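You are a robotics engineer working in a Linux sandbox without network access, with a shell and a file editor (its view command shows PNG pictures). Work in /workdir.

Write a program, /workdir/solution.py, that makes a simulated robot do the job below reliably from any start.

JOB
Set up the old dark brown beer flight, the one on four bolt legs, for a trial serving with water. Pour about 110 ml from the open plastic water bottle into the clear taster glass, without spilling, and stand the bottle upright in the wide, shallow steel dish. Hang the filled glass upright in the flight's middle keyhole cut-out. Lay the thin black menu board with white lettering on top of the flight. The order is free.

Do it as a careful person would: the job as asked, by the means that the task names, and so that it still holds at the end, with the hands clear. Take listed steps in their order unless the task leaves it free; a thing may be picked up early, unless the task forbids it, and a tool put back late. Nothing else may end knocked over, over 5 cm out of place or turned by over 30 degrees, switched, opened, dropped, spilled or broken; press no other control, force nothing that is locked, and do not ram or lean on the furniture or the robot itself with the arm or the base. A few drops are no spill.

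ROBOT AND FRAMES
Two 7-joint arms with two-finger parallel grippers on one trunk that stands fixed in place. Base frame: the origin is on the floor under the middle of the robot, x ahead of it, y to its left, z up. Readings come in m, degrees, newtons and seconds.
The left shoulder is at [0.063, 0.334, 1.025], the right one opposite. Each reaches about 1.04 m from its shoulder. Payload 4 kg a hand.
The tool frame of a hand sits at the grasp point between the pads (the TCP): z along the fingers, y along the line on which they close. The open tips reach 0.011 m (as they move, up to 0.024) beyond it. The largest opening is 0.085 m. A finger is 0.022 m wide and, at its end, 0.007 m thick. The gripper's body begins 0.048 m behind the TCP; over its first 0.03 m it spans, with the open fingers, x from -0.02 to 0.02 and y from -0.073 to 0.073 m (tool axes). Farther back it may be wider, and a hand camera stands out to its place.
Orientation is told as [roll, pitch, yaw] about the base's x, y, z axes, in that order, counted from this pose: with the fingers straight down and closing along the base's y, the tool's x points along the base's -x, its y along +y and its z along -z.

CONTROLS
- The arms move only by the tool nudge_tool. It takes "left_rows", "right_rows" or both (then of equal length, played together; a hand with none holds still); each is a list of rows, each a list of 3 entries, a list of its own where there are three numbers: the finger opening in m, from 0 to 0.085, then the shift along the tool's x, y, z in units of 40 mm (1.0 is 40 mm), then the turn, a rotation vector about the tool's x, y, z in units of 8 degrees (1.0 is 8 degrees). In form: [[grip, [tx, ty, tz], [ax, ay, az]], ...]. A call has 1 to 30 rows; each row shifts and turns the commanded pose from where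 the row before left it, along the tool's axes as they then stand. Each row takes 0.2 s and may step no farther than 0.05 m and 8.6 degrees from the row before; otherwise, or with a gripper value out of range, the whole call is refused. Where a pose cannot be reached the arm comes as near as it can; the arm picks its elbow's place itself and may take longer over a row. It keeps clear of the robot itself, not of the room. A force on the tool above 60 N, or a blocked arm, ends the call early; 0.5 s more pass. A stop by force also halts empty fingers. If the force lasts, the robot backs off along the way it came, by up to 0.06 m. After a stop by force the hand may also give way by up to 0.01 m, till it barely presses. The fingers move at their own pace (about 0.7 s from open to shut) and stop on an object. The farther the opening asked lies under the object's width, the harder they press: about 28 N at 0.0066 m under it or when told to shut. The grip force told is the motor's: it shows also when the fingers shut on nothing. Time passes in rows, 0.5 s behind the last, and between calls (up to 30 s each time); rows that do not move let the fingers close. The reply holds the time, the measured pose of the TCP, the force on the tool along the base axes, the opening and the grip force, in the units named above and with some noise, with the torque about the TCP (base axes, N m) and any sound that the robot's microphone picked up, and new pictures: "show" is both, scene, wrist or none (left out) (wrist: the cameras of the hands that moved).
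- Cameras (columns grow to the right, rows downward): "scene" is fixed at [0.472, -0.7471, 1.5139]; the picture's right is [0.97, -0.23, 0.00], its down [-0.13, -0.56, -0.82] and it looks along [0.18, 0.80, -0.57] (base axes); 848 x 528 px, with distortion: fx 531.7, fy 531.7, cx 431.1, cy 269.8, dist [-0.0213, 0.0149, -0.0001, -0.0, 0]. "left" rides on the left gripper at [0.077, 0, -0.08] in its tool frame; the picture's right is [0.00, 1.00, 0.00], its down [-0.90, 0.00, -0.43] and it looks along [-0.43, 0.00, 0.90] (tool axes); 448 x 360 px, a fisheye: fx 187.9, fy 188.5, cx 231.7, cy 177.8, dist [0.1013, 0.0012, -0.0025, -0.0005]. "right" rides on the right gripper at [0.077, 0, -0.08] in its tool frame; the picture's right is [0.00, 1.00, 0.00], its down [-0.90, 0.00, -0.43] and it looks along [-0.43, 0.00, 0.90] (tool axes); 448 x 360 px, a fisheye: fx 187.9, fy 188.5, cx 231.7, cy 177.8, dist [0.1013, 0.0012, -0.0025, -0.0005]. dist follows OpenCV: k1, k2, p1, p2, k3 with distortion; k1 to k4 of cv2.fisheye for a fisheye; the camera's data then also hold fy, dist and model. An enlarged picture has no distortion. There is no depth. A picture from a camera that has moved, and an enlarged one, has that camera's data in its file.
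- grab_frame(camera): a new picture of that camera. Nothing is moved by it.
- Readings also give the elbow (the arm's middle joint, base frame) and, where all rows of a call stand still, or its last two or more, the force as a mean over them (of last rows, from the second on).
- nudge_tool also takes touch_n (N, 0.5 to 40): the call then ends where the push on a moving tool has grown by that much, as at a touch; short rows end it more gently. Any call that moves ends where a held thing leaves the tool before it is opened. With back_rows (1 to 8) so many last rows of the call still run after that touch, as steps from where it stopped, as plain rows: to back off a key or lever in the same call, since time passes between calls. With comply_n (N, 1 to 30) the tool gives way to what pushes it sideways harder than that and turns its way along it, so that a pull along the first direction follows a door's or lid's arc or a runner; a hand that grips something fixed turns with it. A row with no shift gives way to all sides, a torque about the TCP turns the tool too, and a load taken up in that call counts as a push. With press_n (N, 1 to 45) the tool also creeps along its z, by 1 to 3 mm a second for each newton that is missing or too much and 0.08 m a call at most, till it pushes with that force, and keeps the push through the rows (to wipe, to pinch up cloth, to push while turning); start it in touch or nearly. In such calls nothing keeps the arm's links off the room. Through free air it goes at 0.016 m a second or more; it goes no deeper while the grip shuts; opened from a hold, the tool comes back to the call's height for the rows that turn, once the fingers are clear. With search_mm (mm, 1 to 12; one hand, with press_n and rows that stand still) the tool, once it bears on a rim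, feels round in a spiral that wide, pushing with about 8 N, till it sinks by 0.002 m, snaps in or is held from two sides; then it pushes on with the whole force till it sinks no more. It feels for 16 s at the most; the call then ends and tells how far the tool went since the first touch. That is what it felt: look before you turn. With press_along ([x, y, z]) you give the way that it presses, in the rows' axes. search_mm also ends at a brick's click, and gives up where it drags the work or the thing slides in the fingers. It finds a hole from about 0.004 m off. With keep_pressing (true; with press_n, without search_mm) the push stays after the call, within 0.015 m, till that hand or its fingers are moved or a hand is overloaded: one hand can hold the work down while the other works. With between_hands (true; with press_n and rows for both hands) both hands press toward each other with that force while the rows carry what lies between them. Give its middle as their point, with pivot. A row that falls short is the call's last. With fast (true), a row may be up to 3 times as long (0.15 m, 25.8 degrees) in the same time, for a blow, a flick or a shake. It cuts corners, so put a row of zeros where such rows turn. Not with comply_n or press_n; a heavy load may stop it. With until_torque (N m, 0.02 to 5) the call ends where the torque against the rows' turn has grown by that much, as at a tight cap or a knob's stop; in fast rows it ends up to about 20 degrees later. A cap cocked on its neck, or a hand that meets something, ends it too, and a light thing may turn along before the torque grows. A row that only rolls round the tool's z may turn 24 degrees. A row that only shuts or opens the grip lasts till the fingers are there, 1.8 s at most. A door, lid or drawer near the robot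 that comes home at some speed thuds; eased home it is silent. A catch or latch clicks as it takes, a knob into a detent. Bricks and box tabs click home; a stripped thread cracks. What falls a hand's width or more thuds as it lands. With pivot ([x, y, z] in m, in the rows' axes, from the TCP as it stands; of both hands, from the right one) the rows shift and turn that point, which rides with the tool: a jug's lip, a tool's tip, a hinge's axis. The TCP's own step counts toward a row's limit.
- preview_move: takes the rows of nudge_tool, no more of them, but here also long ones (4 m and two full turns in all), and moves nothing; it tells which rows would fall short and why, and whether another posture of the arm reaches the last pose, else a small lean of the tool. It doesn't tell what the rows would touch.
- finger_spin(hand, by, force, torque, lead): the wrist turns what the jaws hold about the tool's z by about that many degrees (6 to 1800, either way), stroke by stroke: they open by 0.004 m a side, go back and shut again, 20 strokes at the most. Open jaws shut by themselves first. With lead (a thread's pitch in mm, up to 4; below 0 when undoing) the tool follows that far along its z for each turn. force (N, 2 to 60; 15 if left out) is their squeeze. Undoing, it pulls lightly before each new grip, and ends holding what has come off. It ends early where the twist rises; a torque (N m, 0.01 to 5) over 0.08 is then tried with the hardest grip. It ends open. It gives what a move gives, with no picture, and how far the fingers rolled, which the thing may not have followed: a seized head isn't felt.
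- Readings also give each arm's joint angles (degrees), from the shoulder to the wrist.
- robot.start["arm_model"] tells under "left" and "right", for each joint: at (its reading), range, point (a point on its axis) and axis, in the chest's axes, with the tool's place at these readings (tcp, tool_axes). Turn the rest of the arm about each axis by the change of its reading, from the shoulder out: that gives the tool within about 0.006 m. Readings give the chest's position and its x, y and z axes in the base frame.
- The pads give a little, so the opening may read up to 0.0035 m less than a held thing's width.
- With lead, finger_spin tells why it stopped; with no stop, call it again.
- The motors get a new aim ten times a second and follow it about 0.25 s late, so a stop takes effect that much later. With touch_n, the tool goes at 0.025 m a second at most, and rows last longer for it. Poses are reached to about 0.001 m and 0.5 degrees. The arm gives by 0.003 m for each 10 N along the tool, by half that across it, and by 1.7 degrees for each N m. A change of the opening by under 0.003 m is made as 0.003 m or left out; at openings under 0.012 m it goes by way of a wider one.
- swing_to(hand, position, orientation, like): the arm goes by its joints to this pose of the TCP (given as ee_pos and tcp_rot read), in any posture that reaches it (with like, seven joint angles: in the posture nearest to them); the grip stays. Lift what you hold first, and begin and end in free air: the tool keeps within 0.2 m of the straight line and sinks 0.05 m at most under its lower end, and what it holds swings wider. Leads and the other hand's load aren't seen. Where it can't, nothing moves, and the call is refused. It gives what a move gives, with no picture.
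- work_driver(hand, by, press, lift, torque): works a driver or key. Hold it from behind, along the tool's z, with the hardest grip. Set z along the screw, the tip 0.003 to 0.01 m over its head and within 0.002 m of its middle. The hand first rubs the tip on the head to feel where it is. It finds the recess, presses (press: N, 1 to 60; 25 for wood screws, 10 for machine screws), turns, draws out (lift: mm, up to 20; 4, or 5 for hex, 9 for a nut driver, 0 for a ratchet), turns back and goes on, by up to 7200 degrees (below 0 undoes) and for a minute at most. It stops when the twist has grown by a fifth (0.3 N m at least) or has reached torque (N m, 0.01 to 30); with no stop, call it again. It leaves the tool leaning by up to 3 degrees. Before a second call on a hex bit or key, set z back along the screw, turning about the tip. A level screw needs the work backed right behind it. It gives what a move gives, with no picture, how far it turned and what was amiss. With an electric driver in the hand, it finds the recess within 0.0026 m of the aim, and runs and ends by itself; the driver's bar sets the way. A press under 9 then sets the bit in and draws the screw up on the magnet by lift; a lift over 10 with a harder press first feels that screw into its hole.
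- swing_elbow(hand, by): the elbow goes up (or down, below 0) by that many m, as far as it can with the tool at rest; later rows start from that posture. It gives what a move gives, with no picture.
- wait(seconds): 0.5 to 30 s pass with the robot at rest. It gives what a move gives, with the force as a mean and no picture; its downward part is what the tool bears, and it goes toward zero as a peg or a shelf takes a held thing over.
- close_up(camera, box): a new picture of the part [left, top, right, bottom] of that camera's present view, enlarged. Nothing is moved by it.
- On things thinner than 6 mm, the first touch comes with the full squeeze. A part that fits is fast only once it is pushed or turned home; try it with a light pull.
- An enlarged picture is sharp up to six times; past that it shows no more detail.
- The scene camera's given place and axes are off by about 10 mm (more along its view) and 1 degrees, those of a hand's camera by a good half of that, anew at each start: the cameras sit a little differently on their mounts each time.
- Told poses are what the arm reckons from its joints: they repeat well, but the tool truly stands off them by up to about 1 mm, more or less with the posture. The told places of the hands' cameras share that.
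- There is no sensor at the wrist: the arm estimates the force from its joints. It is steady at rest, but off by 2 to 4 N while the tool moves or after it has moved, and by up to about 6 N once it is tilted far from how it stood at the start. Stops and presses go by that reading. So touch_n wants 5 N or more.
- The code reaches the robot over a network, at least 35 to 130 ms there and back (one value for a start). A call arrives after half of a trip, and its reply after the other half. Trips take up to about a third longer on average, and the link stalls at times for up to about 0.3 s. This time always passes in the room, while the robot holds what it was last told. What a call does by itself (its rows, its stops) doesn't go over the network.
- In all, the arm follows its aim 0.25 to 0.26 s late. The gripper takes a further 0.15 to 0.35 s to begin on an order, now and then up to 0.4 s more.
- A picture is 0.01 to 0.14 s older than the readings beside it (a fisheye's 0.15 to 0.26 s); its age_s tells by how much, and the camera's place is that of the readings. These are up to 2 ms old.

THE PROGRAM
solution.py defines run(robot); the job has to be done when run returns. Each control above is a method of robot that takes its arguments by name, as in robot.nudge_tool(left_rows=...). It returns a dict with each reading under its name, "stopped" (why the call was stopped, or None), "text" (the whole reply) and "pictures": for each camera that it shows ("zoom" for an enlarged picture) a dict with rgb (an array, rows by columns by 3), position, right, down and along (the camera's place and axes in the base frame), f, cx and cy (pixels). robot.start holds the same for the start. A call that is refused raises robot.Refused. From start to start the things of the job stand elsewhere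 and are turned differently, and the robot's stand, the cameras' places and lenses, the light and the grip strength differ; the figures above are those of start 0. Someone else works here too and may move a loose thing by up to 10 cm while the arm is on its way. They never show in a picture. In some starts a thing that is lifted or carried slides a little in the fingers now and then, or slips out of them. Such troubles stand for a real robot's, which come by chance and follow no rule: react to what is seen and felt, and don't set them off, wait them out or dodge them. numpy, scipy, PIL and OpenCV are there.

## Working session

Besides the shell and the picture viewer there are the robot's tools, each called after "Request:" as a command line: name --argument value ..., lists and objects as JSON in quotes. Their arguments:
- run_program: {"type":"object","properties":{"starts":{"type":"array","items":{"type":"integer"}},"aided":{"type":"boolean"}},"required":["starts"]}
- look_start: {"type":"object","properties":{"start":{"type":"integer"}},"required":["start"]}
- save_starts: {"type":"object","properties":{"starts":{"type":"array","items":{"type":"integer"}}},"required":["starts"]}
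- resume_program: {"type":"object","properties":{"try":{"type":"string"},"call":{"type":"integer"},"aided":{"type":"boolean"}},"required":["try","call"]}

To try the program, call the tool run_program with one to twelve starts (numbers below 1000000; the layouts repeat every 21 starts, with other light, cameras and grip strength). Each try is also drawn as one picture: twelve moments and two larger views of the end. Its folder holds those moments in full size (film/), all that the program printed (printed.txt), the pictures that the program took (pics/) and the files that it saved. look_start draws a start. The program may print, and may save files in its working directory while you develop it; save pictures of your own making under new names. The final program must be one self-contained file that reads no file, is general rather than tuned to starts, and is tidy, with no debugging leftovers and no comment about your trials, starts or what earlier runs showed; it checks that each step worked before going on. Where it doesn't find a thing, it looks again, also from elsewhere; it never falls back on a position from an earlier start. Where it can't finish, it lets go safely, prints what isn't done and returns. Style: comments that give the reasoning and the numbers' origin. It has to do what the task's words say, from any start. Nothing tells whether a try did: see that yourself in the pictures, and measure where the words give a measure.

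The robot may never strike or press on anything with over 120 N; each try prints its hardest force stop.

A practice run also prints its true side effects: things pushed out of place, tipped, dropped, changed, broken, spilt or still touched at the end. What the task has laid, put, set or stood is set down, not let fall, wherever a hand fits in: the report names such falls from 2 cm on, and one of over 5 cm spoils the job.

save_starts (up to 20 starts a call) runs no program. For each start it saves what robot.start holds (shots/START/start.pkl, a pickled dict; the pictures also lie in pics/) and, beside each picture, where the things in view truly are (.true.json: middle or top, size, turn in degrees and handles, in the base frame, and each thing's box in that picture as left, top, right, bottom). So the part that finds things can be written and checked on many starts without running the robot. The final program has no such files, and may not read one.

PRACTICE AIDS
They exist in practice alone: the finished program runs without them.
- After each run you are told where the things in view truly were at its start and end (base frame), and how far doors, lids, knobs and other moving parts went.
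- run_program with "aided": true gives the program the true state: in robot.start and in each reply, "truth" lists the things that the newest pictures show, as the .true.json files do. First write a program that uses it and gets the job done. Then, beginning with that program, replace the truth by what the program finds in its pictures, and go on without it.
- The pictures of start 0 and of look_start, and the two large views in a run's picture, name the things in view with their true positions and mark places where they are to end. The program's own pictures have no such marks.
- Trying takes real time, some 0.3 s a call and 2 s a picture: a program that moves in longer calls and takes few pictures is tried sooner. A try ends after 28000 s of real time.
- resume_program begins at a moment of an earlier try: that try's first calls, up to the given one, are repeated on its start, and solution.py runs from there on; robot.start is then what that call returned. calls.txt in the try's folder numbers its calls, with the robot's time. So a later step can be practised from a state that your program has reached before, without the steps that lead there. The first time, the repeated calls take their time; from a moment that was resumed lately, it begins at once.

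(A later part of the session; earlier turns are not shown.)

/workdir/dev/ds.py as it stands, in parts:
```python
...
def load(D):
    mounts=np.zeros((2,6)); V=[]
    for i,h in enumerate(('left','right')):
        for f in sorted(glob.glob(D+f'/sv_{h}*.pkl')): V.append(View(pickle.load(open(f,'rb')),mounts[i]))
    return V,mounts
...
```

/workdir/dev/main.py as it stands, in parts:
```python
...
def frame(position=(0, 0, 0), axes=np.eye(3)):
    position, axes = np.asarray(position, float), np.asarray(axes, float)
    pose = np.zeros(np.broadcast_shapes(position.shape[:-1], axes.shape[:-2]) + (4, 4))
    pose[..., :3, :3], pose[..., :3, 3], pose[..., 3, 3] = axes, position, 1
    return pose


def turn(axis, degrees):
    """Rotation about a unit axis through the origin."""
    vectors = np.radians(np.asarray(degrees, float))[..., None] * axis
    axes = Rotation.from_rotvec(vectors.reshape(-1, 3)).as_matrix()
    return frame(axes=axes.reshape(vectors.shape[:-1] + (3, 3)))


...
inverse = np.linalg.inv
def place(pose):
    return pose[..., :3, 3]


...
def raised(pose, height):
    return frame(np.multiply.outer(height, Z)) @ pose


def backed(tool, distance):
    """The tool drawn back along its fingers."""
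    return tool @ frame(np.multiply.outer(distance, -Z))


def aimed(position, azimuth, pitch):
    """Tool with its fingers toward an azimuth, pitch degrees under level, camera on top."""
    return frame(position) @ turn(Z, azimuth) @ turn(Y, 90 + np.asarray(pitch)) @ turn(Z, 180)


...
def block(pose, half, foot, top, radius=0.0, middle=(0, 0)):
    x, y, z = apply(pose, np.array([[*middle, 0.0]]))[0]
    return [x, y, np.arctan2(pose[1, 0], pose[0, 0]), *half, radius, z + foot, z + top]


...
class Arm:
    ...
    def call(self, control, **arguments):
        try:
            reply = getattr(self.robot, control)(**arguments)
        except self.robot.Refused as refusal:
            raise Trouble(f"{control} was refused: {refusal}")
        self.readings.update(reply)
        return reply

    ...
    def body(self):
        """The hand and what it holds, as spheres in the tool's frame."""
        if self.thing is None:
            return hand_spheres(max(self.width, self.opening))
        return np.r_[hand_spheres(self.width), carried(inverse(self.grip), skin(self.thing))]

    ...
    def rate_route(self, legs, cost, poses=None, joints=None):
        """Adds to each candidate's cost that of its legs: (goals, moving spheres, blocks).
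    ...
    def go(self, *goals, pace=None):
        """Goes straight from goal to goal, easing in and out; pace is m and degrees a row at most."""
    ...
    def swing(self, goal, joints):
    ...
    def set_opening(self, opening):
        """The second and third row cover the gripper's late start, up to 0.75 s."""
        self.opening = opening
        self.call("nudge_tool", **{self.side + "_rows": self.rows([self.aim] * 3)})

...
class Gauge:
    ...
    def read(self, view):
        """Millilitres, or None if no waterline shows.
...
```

View /workdir/pics/a.png

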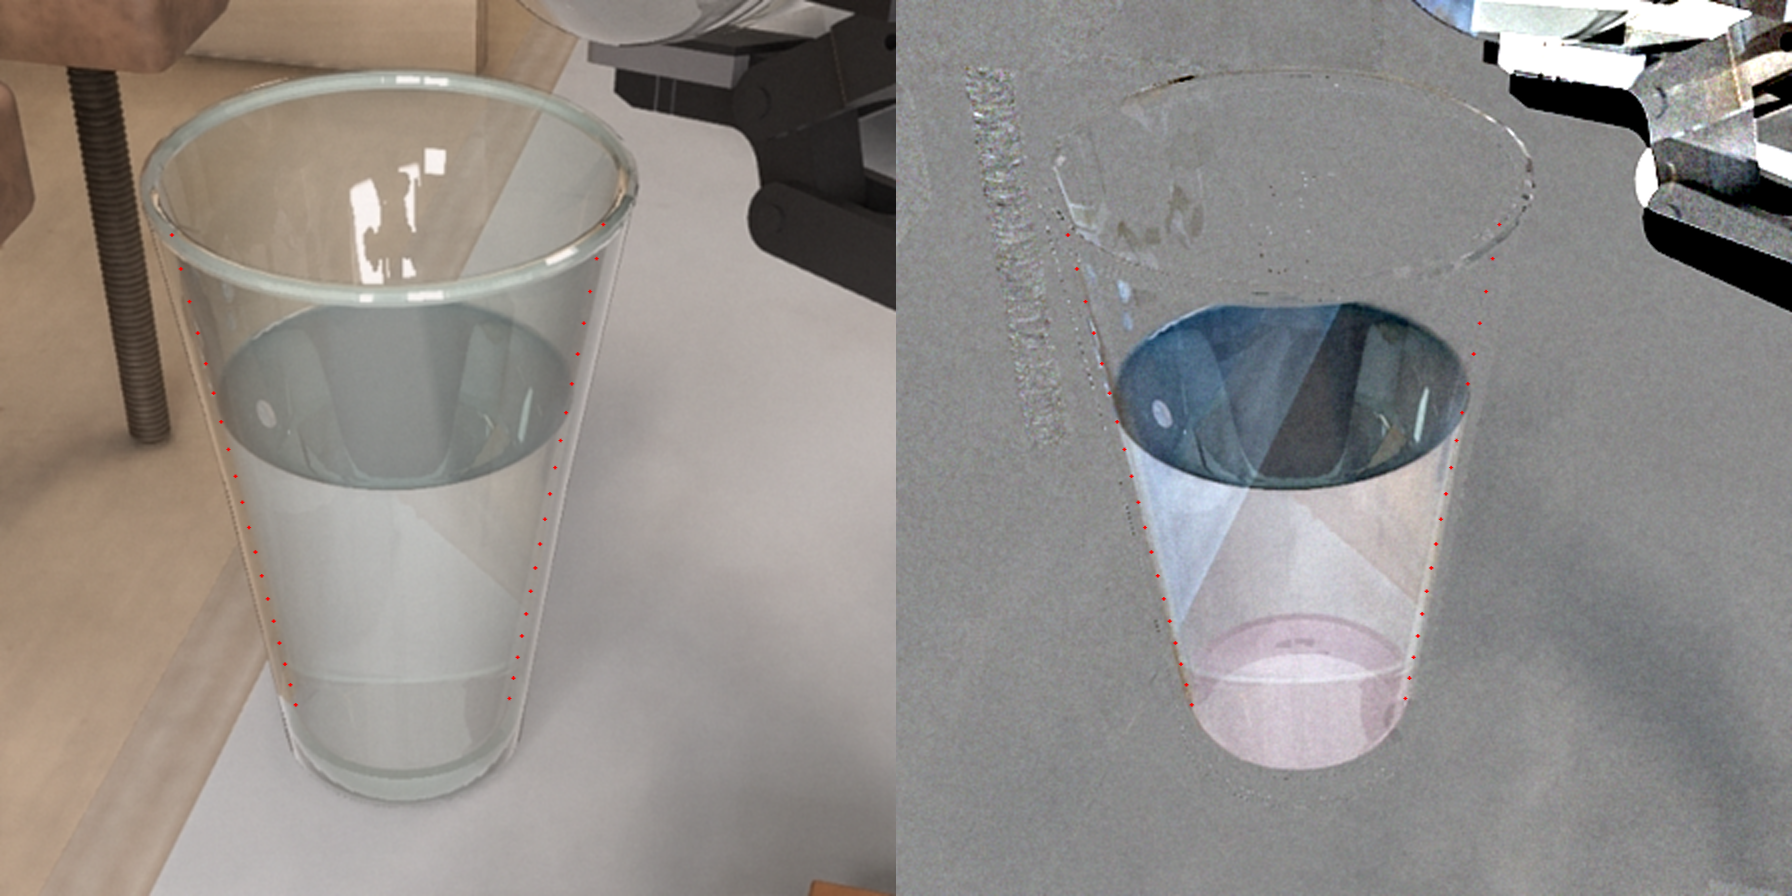

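```bash
cd /workdir; cat > solution.py <<'EOF'
import sys,pickle
sys.path.insert(0,'/workdir/dev')
import wrap
from main import *
import numpy as np
class R:
    def __init__(s,robot,D):
        st=pickle.load(open(D+'/start.pkl','rb')); s.orig=dict(st); s.now={k:v for k,v in robot.start.items() if k not in('pictures','arm_model')}; s.start=st; s.r=robot; s.Refused=robot.Refused
    def __getattr__(s,k): return getattr(s.r,k)
def run(robot):
    r=R(robot,'/workdir/runs/009_start0')
    def hook(job):
        job.readings.update(r.now)
        for a in(job.left,job.right): a.aim=a.pose
        a=job.left
        a.swing(aimed((0.52,0.06,1.17),-10,35),[43,4,0,104,53,34,-69])
        g=frame((0.644,0.044,0.86))@aimed((0,0,0.084),-10,35)
        a.go(backed(g,0.1),g); a.set_opening(0.048); print(a.width)
        a.go(raised(g,0.1)); up=frame((-0.1,0,0))@raised(g,0.1); a.go(up)
        c=frame(place(up))
        for t in(30,60,80,95,110,125):
            a.go(c@turn(X,t)@inverse(c)@up,pace=(0.02,3))
        a.call('wait',seconds=5)
    wrap.run(r,hook)
EOF
```

```text
(no output)
```

Request:
resume_program --try "runs/009_start0" --call 168

```text
start 0: the program crashed; ended at 265 s after 7 calls; force stops 0; side effects: glass tipped; glass is still touched; picture: runs/010_start0/film.png
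truly, at the start (base frame, m): water bottle middle [0.812, -0.17, 0.966], turned -21.0 degrees; taster glass middle [0.644, 0.044, 0.913], turned 162.0 degrees; steel parts dish middle [0.53, -0.278, 0.881], turned -9.0 degrees; old beer flight second keyhole top [0.752, 0.1, 0.906], turned -90.0 degrees; menu board middle [0.55, 0.18, 0.881], turned -90.0 degrees; old beer flight middle [0.783, 0.1, 0.959], turned -90.0 degrees; cherry offcut middle [0.55, 0.18, 0.87], turned -90.0 degrees; work light button middle [0.66, 0.418, 1.153], slid to -0.0 (shut 0.0, open 0.002)
truly, at the end (base frame, m): water bottle middle [0.611, -0.391, 0.966], turned -34.0 degrees; taster glass middle [0.545, 0.067, 1.023], turned 168.0 degrees; steel parts dish middle [0.53, -0.278, 0.881], turned -9.0 degrees; old beer flight second keyhole top [0.752, 0.1, 0.906], turned -90.0 degrees; menu board middle [0.817, 0.101, 0.97], turned -89.0 degrees; old beer flight middle [0.783, 0.1, 0.959], turned -90.0 degrees; lid middle [0.5, -0.43, 0.866], turned -90.0 degrees; cherry offcut middle [0.55, 0.18, 0.87], turned -90.0 degrees; small-headed carriage bolt middle [0.725, -0.033, 0.917], turned -90.0 degrees; oak flight board middle [0.78, -0.4, 0.975], turned -90.0 degrees; assembly cradle middle [0.78, -0.4, 0.912], turned -90.0 degrees; grimy carriage bolt middle [0.727, 0.235, 0.917], turned -90.0 degrees; new carriage bolt middle [0.74, -0.575, 0.868], turned -90.0 degrees; grimy carriage bolt middle [0.841, -0.025, 0.917], turned -90.0 degrees; top tool drawer middle [0.602, 0.069, 0.713], slid to 0.0 (shut 0.0, open 0.36); new carriage bolt middle [0.74, -0.609, 0.868], turned -90.0 degrees
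truly, parts that move: work light button slides from 0 (shut) to 2 (open) mm: -0 at the start, -0 to -0 on the way, -0 at the end; first toolbox latch turns from 0 (shut) to 80 (open) degrees: -0 at the start, -0 to -0 on the way, -0 at the end; second toolbox latch turns from 0 (shut) to 80 (open) degrees: -0 at the start, -0 to -0 on the way, -0 at the end; toolbox handle turns from 0 (shut) to 90 (open) degrees: -0 at the start, -0 to -0 on the way, -0 at the end; top tool drawer slides from 0 (shut) to 360 (open) mm: 0 at the start, 0 to 0 on the way, 0 at the end; middle tool drawer slides from 0 (shut) to 360 (open) mm: 0 at the start, 0 to 0 on the way, 0 at the end; toolbox lid turns from 0 (shut) to 100 (open) degrees: -0 at the start, -0 to -0 on the way, -0 at the end; top supply drawer slides from 0 (shut) to 360 (open) mm: 0 at the start, 0 to 0 on the way, 0 at the end
0.064
Traceback (most recent call last):
  File "solution.py", line 24, in run
    wrap.run(r,hook)
    ~~~~~~~~^^^^^^^^
  File "/workdir/dev/wrap.py", line 34, in run
    if hook: hook(job)
             ~~~~^^^^^
  File "solution.py", line 22, in hook
    a.go(c@turn(X,t)@inverse(c)@up,pace=(0.02,3))
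    ~~~~^^^^^^^^^^^^^^^^^^^^^^^^^^^^^^^^^^^^^^^^^
  File "/workdir/dev/main.py", line 667, in go
    raise Trouble(f"the {self.side} arm stopped: {stopped}")
main.Trouble: the left arm stopped: it fell short by 0.001 m and 10 degrees
```

```bash
cd /workdir; sed -i 's/c@turn(X,t)@/c@turn(X,-t)@/' solution.py
```

```text
(no output)
```

Request:
resume_program --try "runs/009_start0" --call 168

```text
start 0: the program crashed; ended at 267 s after 8 calls; force stops 0; side effects: glass tipped; spilled 88 ml or g; glass is still touched; something was spilt; glass does not stay where it was left; picture: runs/011_start0/film.png
truly, at the start (base frame, m): water bottle middle [0.812, -0.17, 0.966], turned -21.0 degrees; taster glass middle [0.644, 0.044, 0.913], turned 162.0 degrees; steel parts dish middle [0.53, -0.278, 0.881], turned -9.0 degrees; old beer flight second keyhole top [0.752, 0.1, 0.906], turned -90.0 degrees; menu board middle [0.55, 0.18, 0.881], turned -90.0 degrees; old beer flight middle [0.783, 0.1, 0.959], turned -90.0 degrees; cherry offcut middle [0.55, 0.18, 0.87], turned -90.0 degrees; work light button middle [0.66, 0.418, 1.153], slid to -0.0 (shut 0.0, open 0.002)
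truly, at the end (base frame, m): water bottle middle [0.611, -0.391, 0.966], turned -34.0 degrees; taster glass middle [0.544, 0.015, 1.043], turned 176.0 degrees; steel parts dish middle [0.53, -0.278, 0.881], turned -9.0 degrees; menu board middle [0.817, 0.101, 0.97], turned -89.0 degrees; old beer flight middle [0.783, 0.1, 0.959], turned -90.0 degrees; lid middle [0.5, -0.43, 0.866], turned -90.0 degrees; cherry offcut middle [0.55, 0.18, 0.87], turned -90.0 degrees; small-headed carriage bolt middle [0.725, -0.033, 0.917], turned -90.0 degrees; oak flight board middle [0.78, -0.4, 0.975], turned -90.0 degrees; assembly cradle middle [0.78, -0.4, 0.912], turned -90.0 degrees; grimy carriage bolt middle [0.727, 0.235, 0.917], turned -90.0 degrees; new carriage bolt middle [0.74, -0.575, 0.868], turned -90.0 degrees; grimy carriage bolt middle [0.841, -0.025, 0.917], turned -90.0 degrees; top tool drawer middle [0.602, 0.069, 0.713], slid to 0.0 (shut 0.0, open 0.36); new carriage bolt middle [0.74, -0.609, 0.868], turned -90.0 degrees; top supply drawer middle [0.602, -0.549, 0.713], slid to 0.0 (shut 0.0, open 0.36)
truly, parts that move: work light button slides from 0 (shut) to 2 (open) mm: -0 at the start, -0 to -0 on the way, -0 at the end; top supply drawer slides from 0 (shut) to 360 (open) mm: 0 at the start, 0 to 0 on the way, 0 at the end; top tool drawer slides from 0 (shut) to 360 (open) mm: 0 at the start, 0 to 0 on the way, 0 at the end
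0.064
Traceback (most recent call last):
  File "solution.py", line 24, in run
    wrap.run(r,hook)
    ~~~~~~~~^^^^^^^^
  File "/workdir/dev/wrap.py", line 34, in run
    if hook: hook(job)
             ~~~~^^^^^
  File "solution.py", line 22, in hook
    a.go(c@turn(X,-t)@inverse(c)@up,pace=(0.02,3))
    ~~~~^^^^^^^^^^^^^^^^^^^^^^^^^^^^^^^^^^^^^^^^^^
  File "/workdir/dev/main.py", line 667, in go
    raise Trouble(f"the {self.side} arm stopped: {stopped}")
main.Trouble: the left arm stopped: stopped in row 10 (left hand): the arm was blocked (upper arm on something outside); the commanded pose is now the measured one
```

```bash
cd /workdir; python3 - <<'EOF'
s=open('solution.py').read()
i=s.index("        for t in(30,60")
s=s[:i]+'''        az=np.arange(0,360,15.); ts=(30,60,80,95,110)
        W=[c@turn(Z,az)@turn(X,t)@turn(Z,-az)@inverse(c)@up for t in ts]
        bl=[block(frame((0.7,0,.86)),(.4,1),-.5,0),block(frame((.783,.1,.86)),(.08,.15),0,.11),block(frame((.783,.1,.86)),(.18,.08),.25,.36,middle=(.04,.35))]
        cost=a.rate_route([(w,a.body(),bl) for w in W],0*az)[0]; b=cost.argmin(); print(az[b],cost[b])
        for w in W: a.go(w[b],pace=(0.02,3))
        a.call('wait',seconds=5)
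    wrap.run(r,hook)
'''
open('solution.py','w').write(s)
EOF
```

```text
(no output)
```

Request:
resume_program --try "runs/009_start0" --call 168

```text
start 0: the program crashed; ended at 265 s after 7 calls; force stops 0; side effects: glass tipped; glass is still touched; picture: runs/012_start0/film.png
truly, at the start (base frame, m): water bottle middle [0.812, -0.17, 0.966], turned -21.0 degrees; taster glass middle [0.644, 0.044, 0.913], turned 162.0 degrees; steel parts dish middle [0.53, -0.278, 0.881], turned -9.0 degrees; old beer flight second keyhole top [0.752, 0.1, 0.906], turned -90.0 degrees; menu board middle [0.55, 0.18, 0.881], turned -90.0 degrees; old beer flight middle [0.783, 0.1, 0.959], turned -90.0 degrees; cherry offcut middle [0.55, 0.18, 0.87], turned -90.0 degrees; work light button middle [0.66, 0.418, 1.153], slid to -0.0 (shut 0.0, open 0.002)
truly, at the end (base frame, m): water bottle middle [0.611, -0.391, 0.966], turned -34.0 degrees; taster glass middle [0.545, 0.067, 1.024], turned 168.0 degrees; steel parts dish middle [0.53, -0.278, 0.881], turned -9.0 degrees; menu board middle [0.817, 0.101, 0.97], turned -89.0 degrees; old beer flight middle [0.783, 0.1, 0.959], turned -90.0 degrees; lid middle [0.5, -0.43, 0.866], turned -90.0 degrees; cherry offcut middle [0.55, 0.18, 0.87], turned -90.0 degrees; small-headed carriage bolt middle [0.725, -0.033, 0.917], turned -90.0 degrees; oak flight board middle [0.78, -0.4, 0.975], turned -90.0 degrees; assembly cradle middle [0.78, -0.4, 0.912], turned -90.0 degrees; grimy carriage bolt middle [0.727, 0.235, 0.917], turned -90.0 degrees; new carriage bolt middle [0.74, -0.575, 0.868], turned -90.0 degrees; grimy carriage bolt middle [0.841, -0.025, 0.917], turned -90.0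 degrees; top tool drawer middle [0.602, 0.069, 0.713], slid to 0.0 (shut 0.0, open 0.36); new carriage bolt middle [0.74, -0.609, 0.868], turned -90.0 degrees; top supply drawer middle [0.602, -0.549, 0.713], slid to 0.0 (shut 0.0, open 0.36)
truly, parts that move: work light button slides from 0 (shut) to 2 (open) mm: -0 at the start, -0 to -0 on the way, -0 at the end; top supply drawer slides from 0 (shut) to 360 (open) mm: 0 at the start, 0 to 0 on the way, 0 at the end; top tool drawer slides from 0 (shut) to 360 (open) mm: 0 at the start, 0 to 0 on the way, 0 at the end
0.064
0.0 0.0
Traceback (most recent call last):
  File "solution.py", line 27, in run
    wrap.run(r,hook)
    ~~~~~~~~^^^^^^^^
  File "/workdir/dev/wrap.py", line 34, in run
    if hook: hook(job)
             ~~~~^^^^^
  File "solution.py", line 25, in hook
    for w in W: a.go(w[b],pace=(0.02,3))
                ~~~~^^^^^^^^^^^^^^^^^^^^
  File "/workdir/dev/main.py", line 667, in go
    raise Trouble(f"the {self.side} arm stopped: {stopped}")
main.Trouble: the left arm stopped: it fell short by 0.001 m and 10 degrees
```

```bash
cd /workdir; python3 - <<'EOF'
s=open('solution.py').read()
i=s.index("        for w in W: a.go")
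s=s[:i]+'''        print(a.joints, a.rate_route([(w,a.body(),bl) for w in W],0*az)[1][0][b].round(),a.rate_route([(w,a.body(),bl) for w in W],0*az)[1][1][b].round())
        for w in W:
            try: a.go(w[b],pace=(0.02,3))
            except Trouble as e: print(e); print(job.readings['text'][:900]); break
            print(a.joints)
    wrap.run(r,hook)
'''
open('solution.py','w').write(s)
EOF
```

```text
(no output)
```

Request:
resume_program --try "runs/009_start0" --call 168

```text
start 0: the program ran to its end; ended at 265 s after 7 calls; force stops 0; side effects: glass tipped; glass is still touched; picture: runs/013_start0/film.png
truly, at the start (base frame, m): water bottle middle [0.812, -0.17, 0.966], turned -21.0 degrees; taster glass middle [0.644, 0.044, 0.913], turned 162.0 degrees; steel parts dish middle [0.53, -0.278, 0.881], turned -9.0 degrees; old beer flight second keyhole top [0.752, 0.1, 0.906], turned -90.0 degrees; menu board middle [0.55, 0.18, 0.881], turned -90.0 degrees; old beer flight middle [0.783, 0.1, 0.959], turned -90.0 degrees; cherry offcut middle [0.55, 0.18, 0.87], turned -90.0 degrees; work light button middle [0.66, 0.418, 1.153], slid to -0.0 (shut 0.0, open 0.002)
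truly, at the end (base frame, m): water bottle middle [0.611, -0.391, 0.966], turned -34.0 degrees; taster glass middle [0.544, 0.068, 1.023], turned 168.0 degrees; steel parts dish middle [0.53, -0.278, 0.881], turned -9.0 degrees; menu board middle [0.817, 0.101, 0.97], turned -89.0 degrees; old beer flight middle [0.783, 0.1, 0.959], turned -90.0 degrees; lid middle [0.5, -0.43, 0.866], turned -90.0 degrees; cherry offcut middle [0.55, 0.18, 0.87], turned -90.0 degrees; small-headed carriage bolt middle [0.725, -0.033, 0.917], turned -90.0 degrees; oak flight board middle [0.78, -0.4, 0.975], turned -90.0 degrees; assembly cradle middle [0.78, -0.4, 0.912], turned -90.0 degrees; grimy carriage bolt middle [0.727, 0.235, 0.917], turned -90.0 degrees; new carriage bolt middle [0.74, -0.575, 0.868], turned -90.0 degrees; grimy carriage bolt middle [0.841, -0.025, 0.917], turned -90.0 degrees; top tool drawer middle [0.602, 0.069, 0.713], slid to 0.0 (shut 0.0, open 0.36); new carriage bolt middle [0.74, -0.609, 0.868], turned -90.0 degrees; top supply drawer middle [0.602, -0.549, 0.713], slid to 0.0 (shut 0.0, open 0.36)
truly, parts that move: work light button slides from 0 (shut) to 2 (open) mm: -0 at the start, -0 to -0 on the way, -0 at the end; top supply drawer slides from 0 (shut) to 360 (open) mm: 0 at the start, 0 to 0 on the way, 0 at the end; top tool drawer slides from 0 (shut) to 360 (open) mm: 0 at the start, 0 to 0 on the way, 0 at the end
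0.064
0.0 0.0
[  39.9   14.6   -7.4  117.5   92.7   30.8 -114.9] [ 48.  23.  -9. 105.  74.  56. -79.] [ 56.  35.  -7.  95.  74.  77. -59.]
[ 47.8  23.3  -9.8 105.   74.7  56.2 -79.2]
the left arm stopped: it fell short by 0.001 m and 9 degrees
t: 265.0
left_ee_pos: [0.5434, 0.044, 1.0437]
left_tcp_rot: [-58.2, 26.4, 128.9]
left_contact_force: [-0.1, -2.0, -3.5]
left_moment: [0.22, -0.12, 0.23]
left_grip_width: 0.064
left_grasp_force: 28.1
left_joint angles: [53.4, 31.0, -8.6, 98.0, 74.1, 71.3, -64.8]
left_elbow: [0.1929, 0.1601, 1.3859]
right_ee_pos: [0.5547, -0.3346, 0.9962]
right_tcp_rot: [0.0, 69.9, 135.1]
right_contact_force: [2.4, 0.8, 0.2]
right_moment: [-0.09, 0.09, -0.47]
right_grip_width: 0.0851
right_grasp_force: 0.2
right_joint angles: [40.3, 30.8, 7.6, 123.7, 89.4, 63.6, -152.5]
right_elbow: [0.2289, -0.1939, 1.386]
left joints allow a turn about the tool's z of: [10.0, -110.0]
chest position: [0.0, -0.0, 1.0248]
chest axes: [[1.0, 0.0, 0.0], [0.0, 1.0, 0.0], [0.0, 0.0, 1.0]]
```

```bash
cd /workdir; sed -i 's/^        cost=a.rate_route/        job.right.go(raised(backed(job.right.aim,.02),.17)); job.right.go(frame((0,-.2,0))@job.right.aim); bl=np.r_[bl,job.right.blocks()]\n        cost=a.rate_route/' solution.py
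```

```text
(no output)
```

Request:
resume_program --try "runs/009_start0" --call 168

```text
start 0: the program ran to its end; ended at 276 s after 12 calls; force stops 0; side effects: glass tipped; spilled 106 ml or g; glass is still touched; something was spilt; picture: runs/014_start0/film.png
truly, at the start (base frame, m): water bottle middle [0.812, -0.17, 0.966], turned -21.0 degrees; taster glass middle [0.644, 0.044, 0.913], turned 162.0 degrees; steel parts dish middle [0.53, -0.278, 0.881], turned -9.0 degrees; old beer flight second keyhole top [0.752, 0.1, 0.906], turned -90.0 degrees; menu board middle [0.55, 0.18, 0.881], turned -90.0 degrees; old beer flight middle [0.783, 0.1, 0.959], turned -90.0 degrees; cherry offcut middle [0.55, 0.18, 0.87], turned -90.0 degrees; work light button middle [0.66, 0.418, 1.153], slid to -0.0 (shut 0.0, open 0.002)
truly, at the end (base frame, m): water bottle middle [0.611, -0.391, 0.966], turned -34.0 degrees; taster glass middle [0.545, 0.072, 1.054], turned -174.0 degrees; steel parts dish middle [0.53, -0.278, 0.881], turned -9.0 degrees; menu board middle [0.817, 0.101, 0.97], turned -89.0 degrees; old beer flight middle [0.783, 0.1, 0.959], turned -90.0 degrees; cherry offcut middle [0.55, 0.18, 0.87], turned -90.0 degrees; small-headed carriage bolt middle [0.725, -0.033, 0.917], turned -90.0 degrees; grimy carriage bolt middle [0.727, 0.235, 0.917], turned -90.0 degrees; lid middle [0.5, -0.43, 0.866], turned -90.0 degrees; grimy carriage bolt middle [0.841, -0.025, 0.917], turned -90.0 degrees; top tool drawer middle [0.602, 0.069, 0.713], slid to 0.0 (shut 0.0, open 0.36); oak flight board middle [0.78, -0.4, 0.975], turned -90.0 degrees; new carriage bolt middle [0.74, -0.575, 0.868], turned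 -90.0 degrees; new carriage bolt middle [0.74, -0.609, 0.868], turned -90.0 degrees; grimy carriage bolt middle [0.843, 0.233, 0.917], turned -90.0 degrees; assembly cradle middle [0.78, -0.4, 0.912], turned -90.0 degrees
truly, parts that move: work light button slides from 0 (shut) to 2 (open) mm: -0 at the start, -0 to -0 on the way, -0 at the end; top supply drawer slides from 0 (shut) to 360 (open) mm: 0 at the start, 0 to 0 on the way, 0 at the end; top tool drawer slides from 0 (shut) to 360 (open) mm: 0 at the start, 0 to 0 on the way, 0 at the end
0.064
0.0 0.0
[  38.9   14.8   -8.6  117.4   92.7   31.4 -114.8] [ 48.  23. -10. 105.  75.  56. -79.] [ 55.  35.  -8.  95.  75.  77. -59.]
[ 47.   23.3 -10.9 105.2  75.5  56.4 -79.6]
[ 55.   34.7  -8.6  95.3  75.   77.4 -58.9]
[ 59.3  42.5  -5.3  91.4  78.   87.7 -47.4]
[ 61.8  48.2  -2.5  90.   80.9  93.7 -39.3]
[ 63.6  53.1   0.5  90.2  84.3  98.1 -31.5]
```

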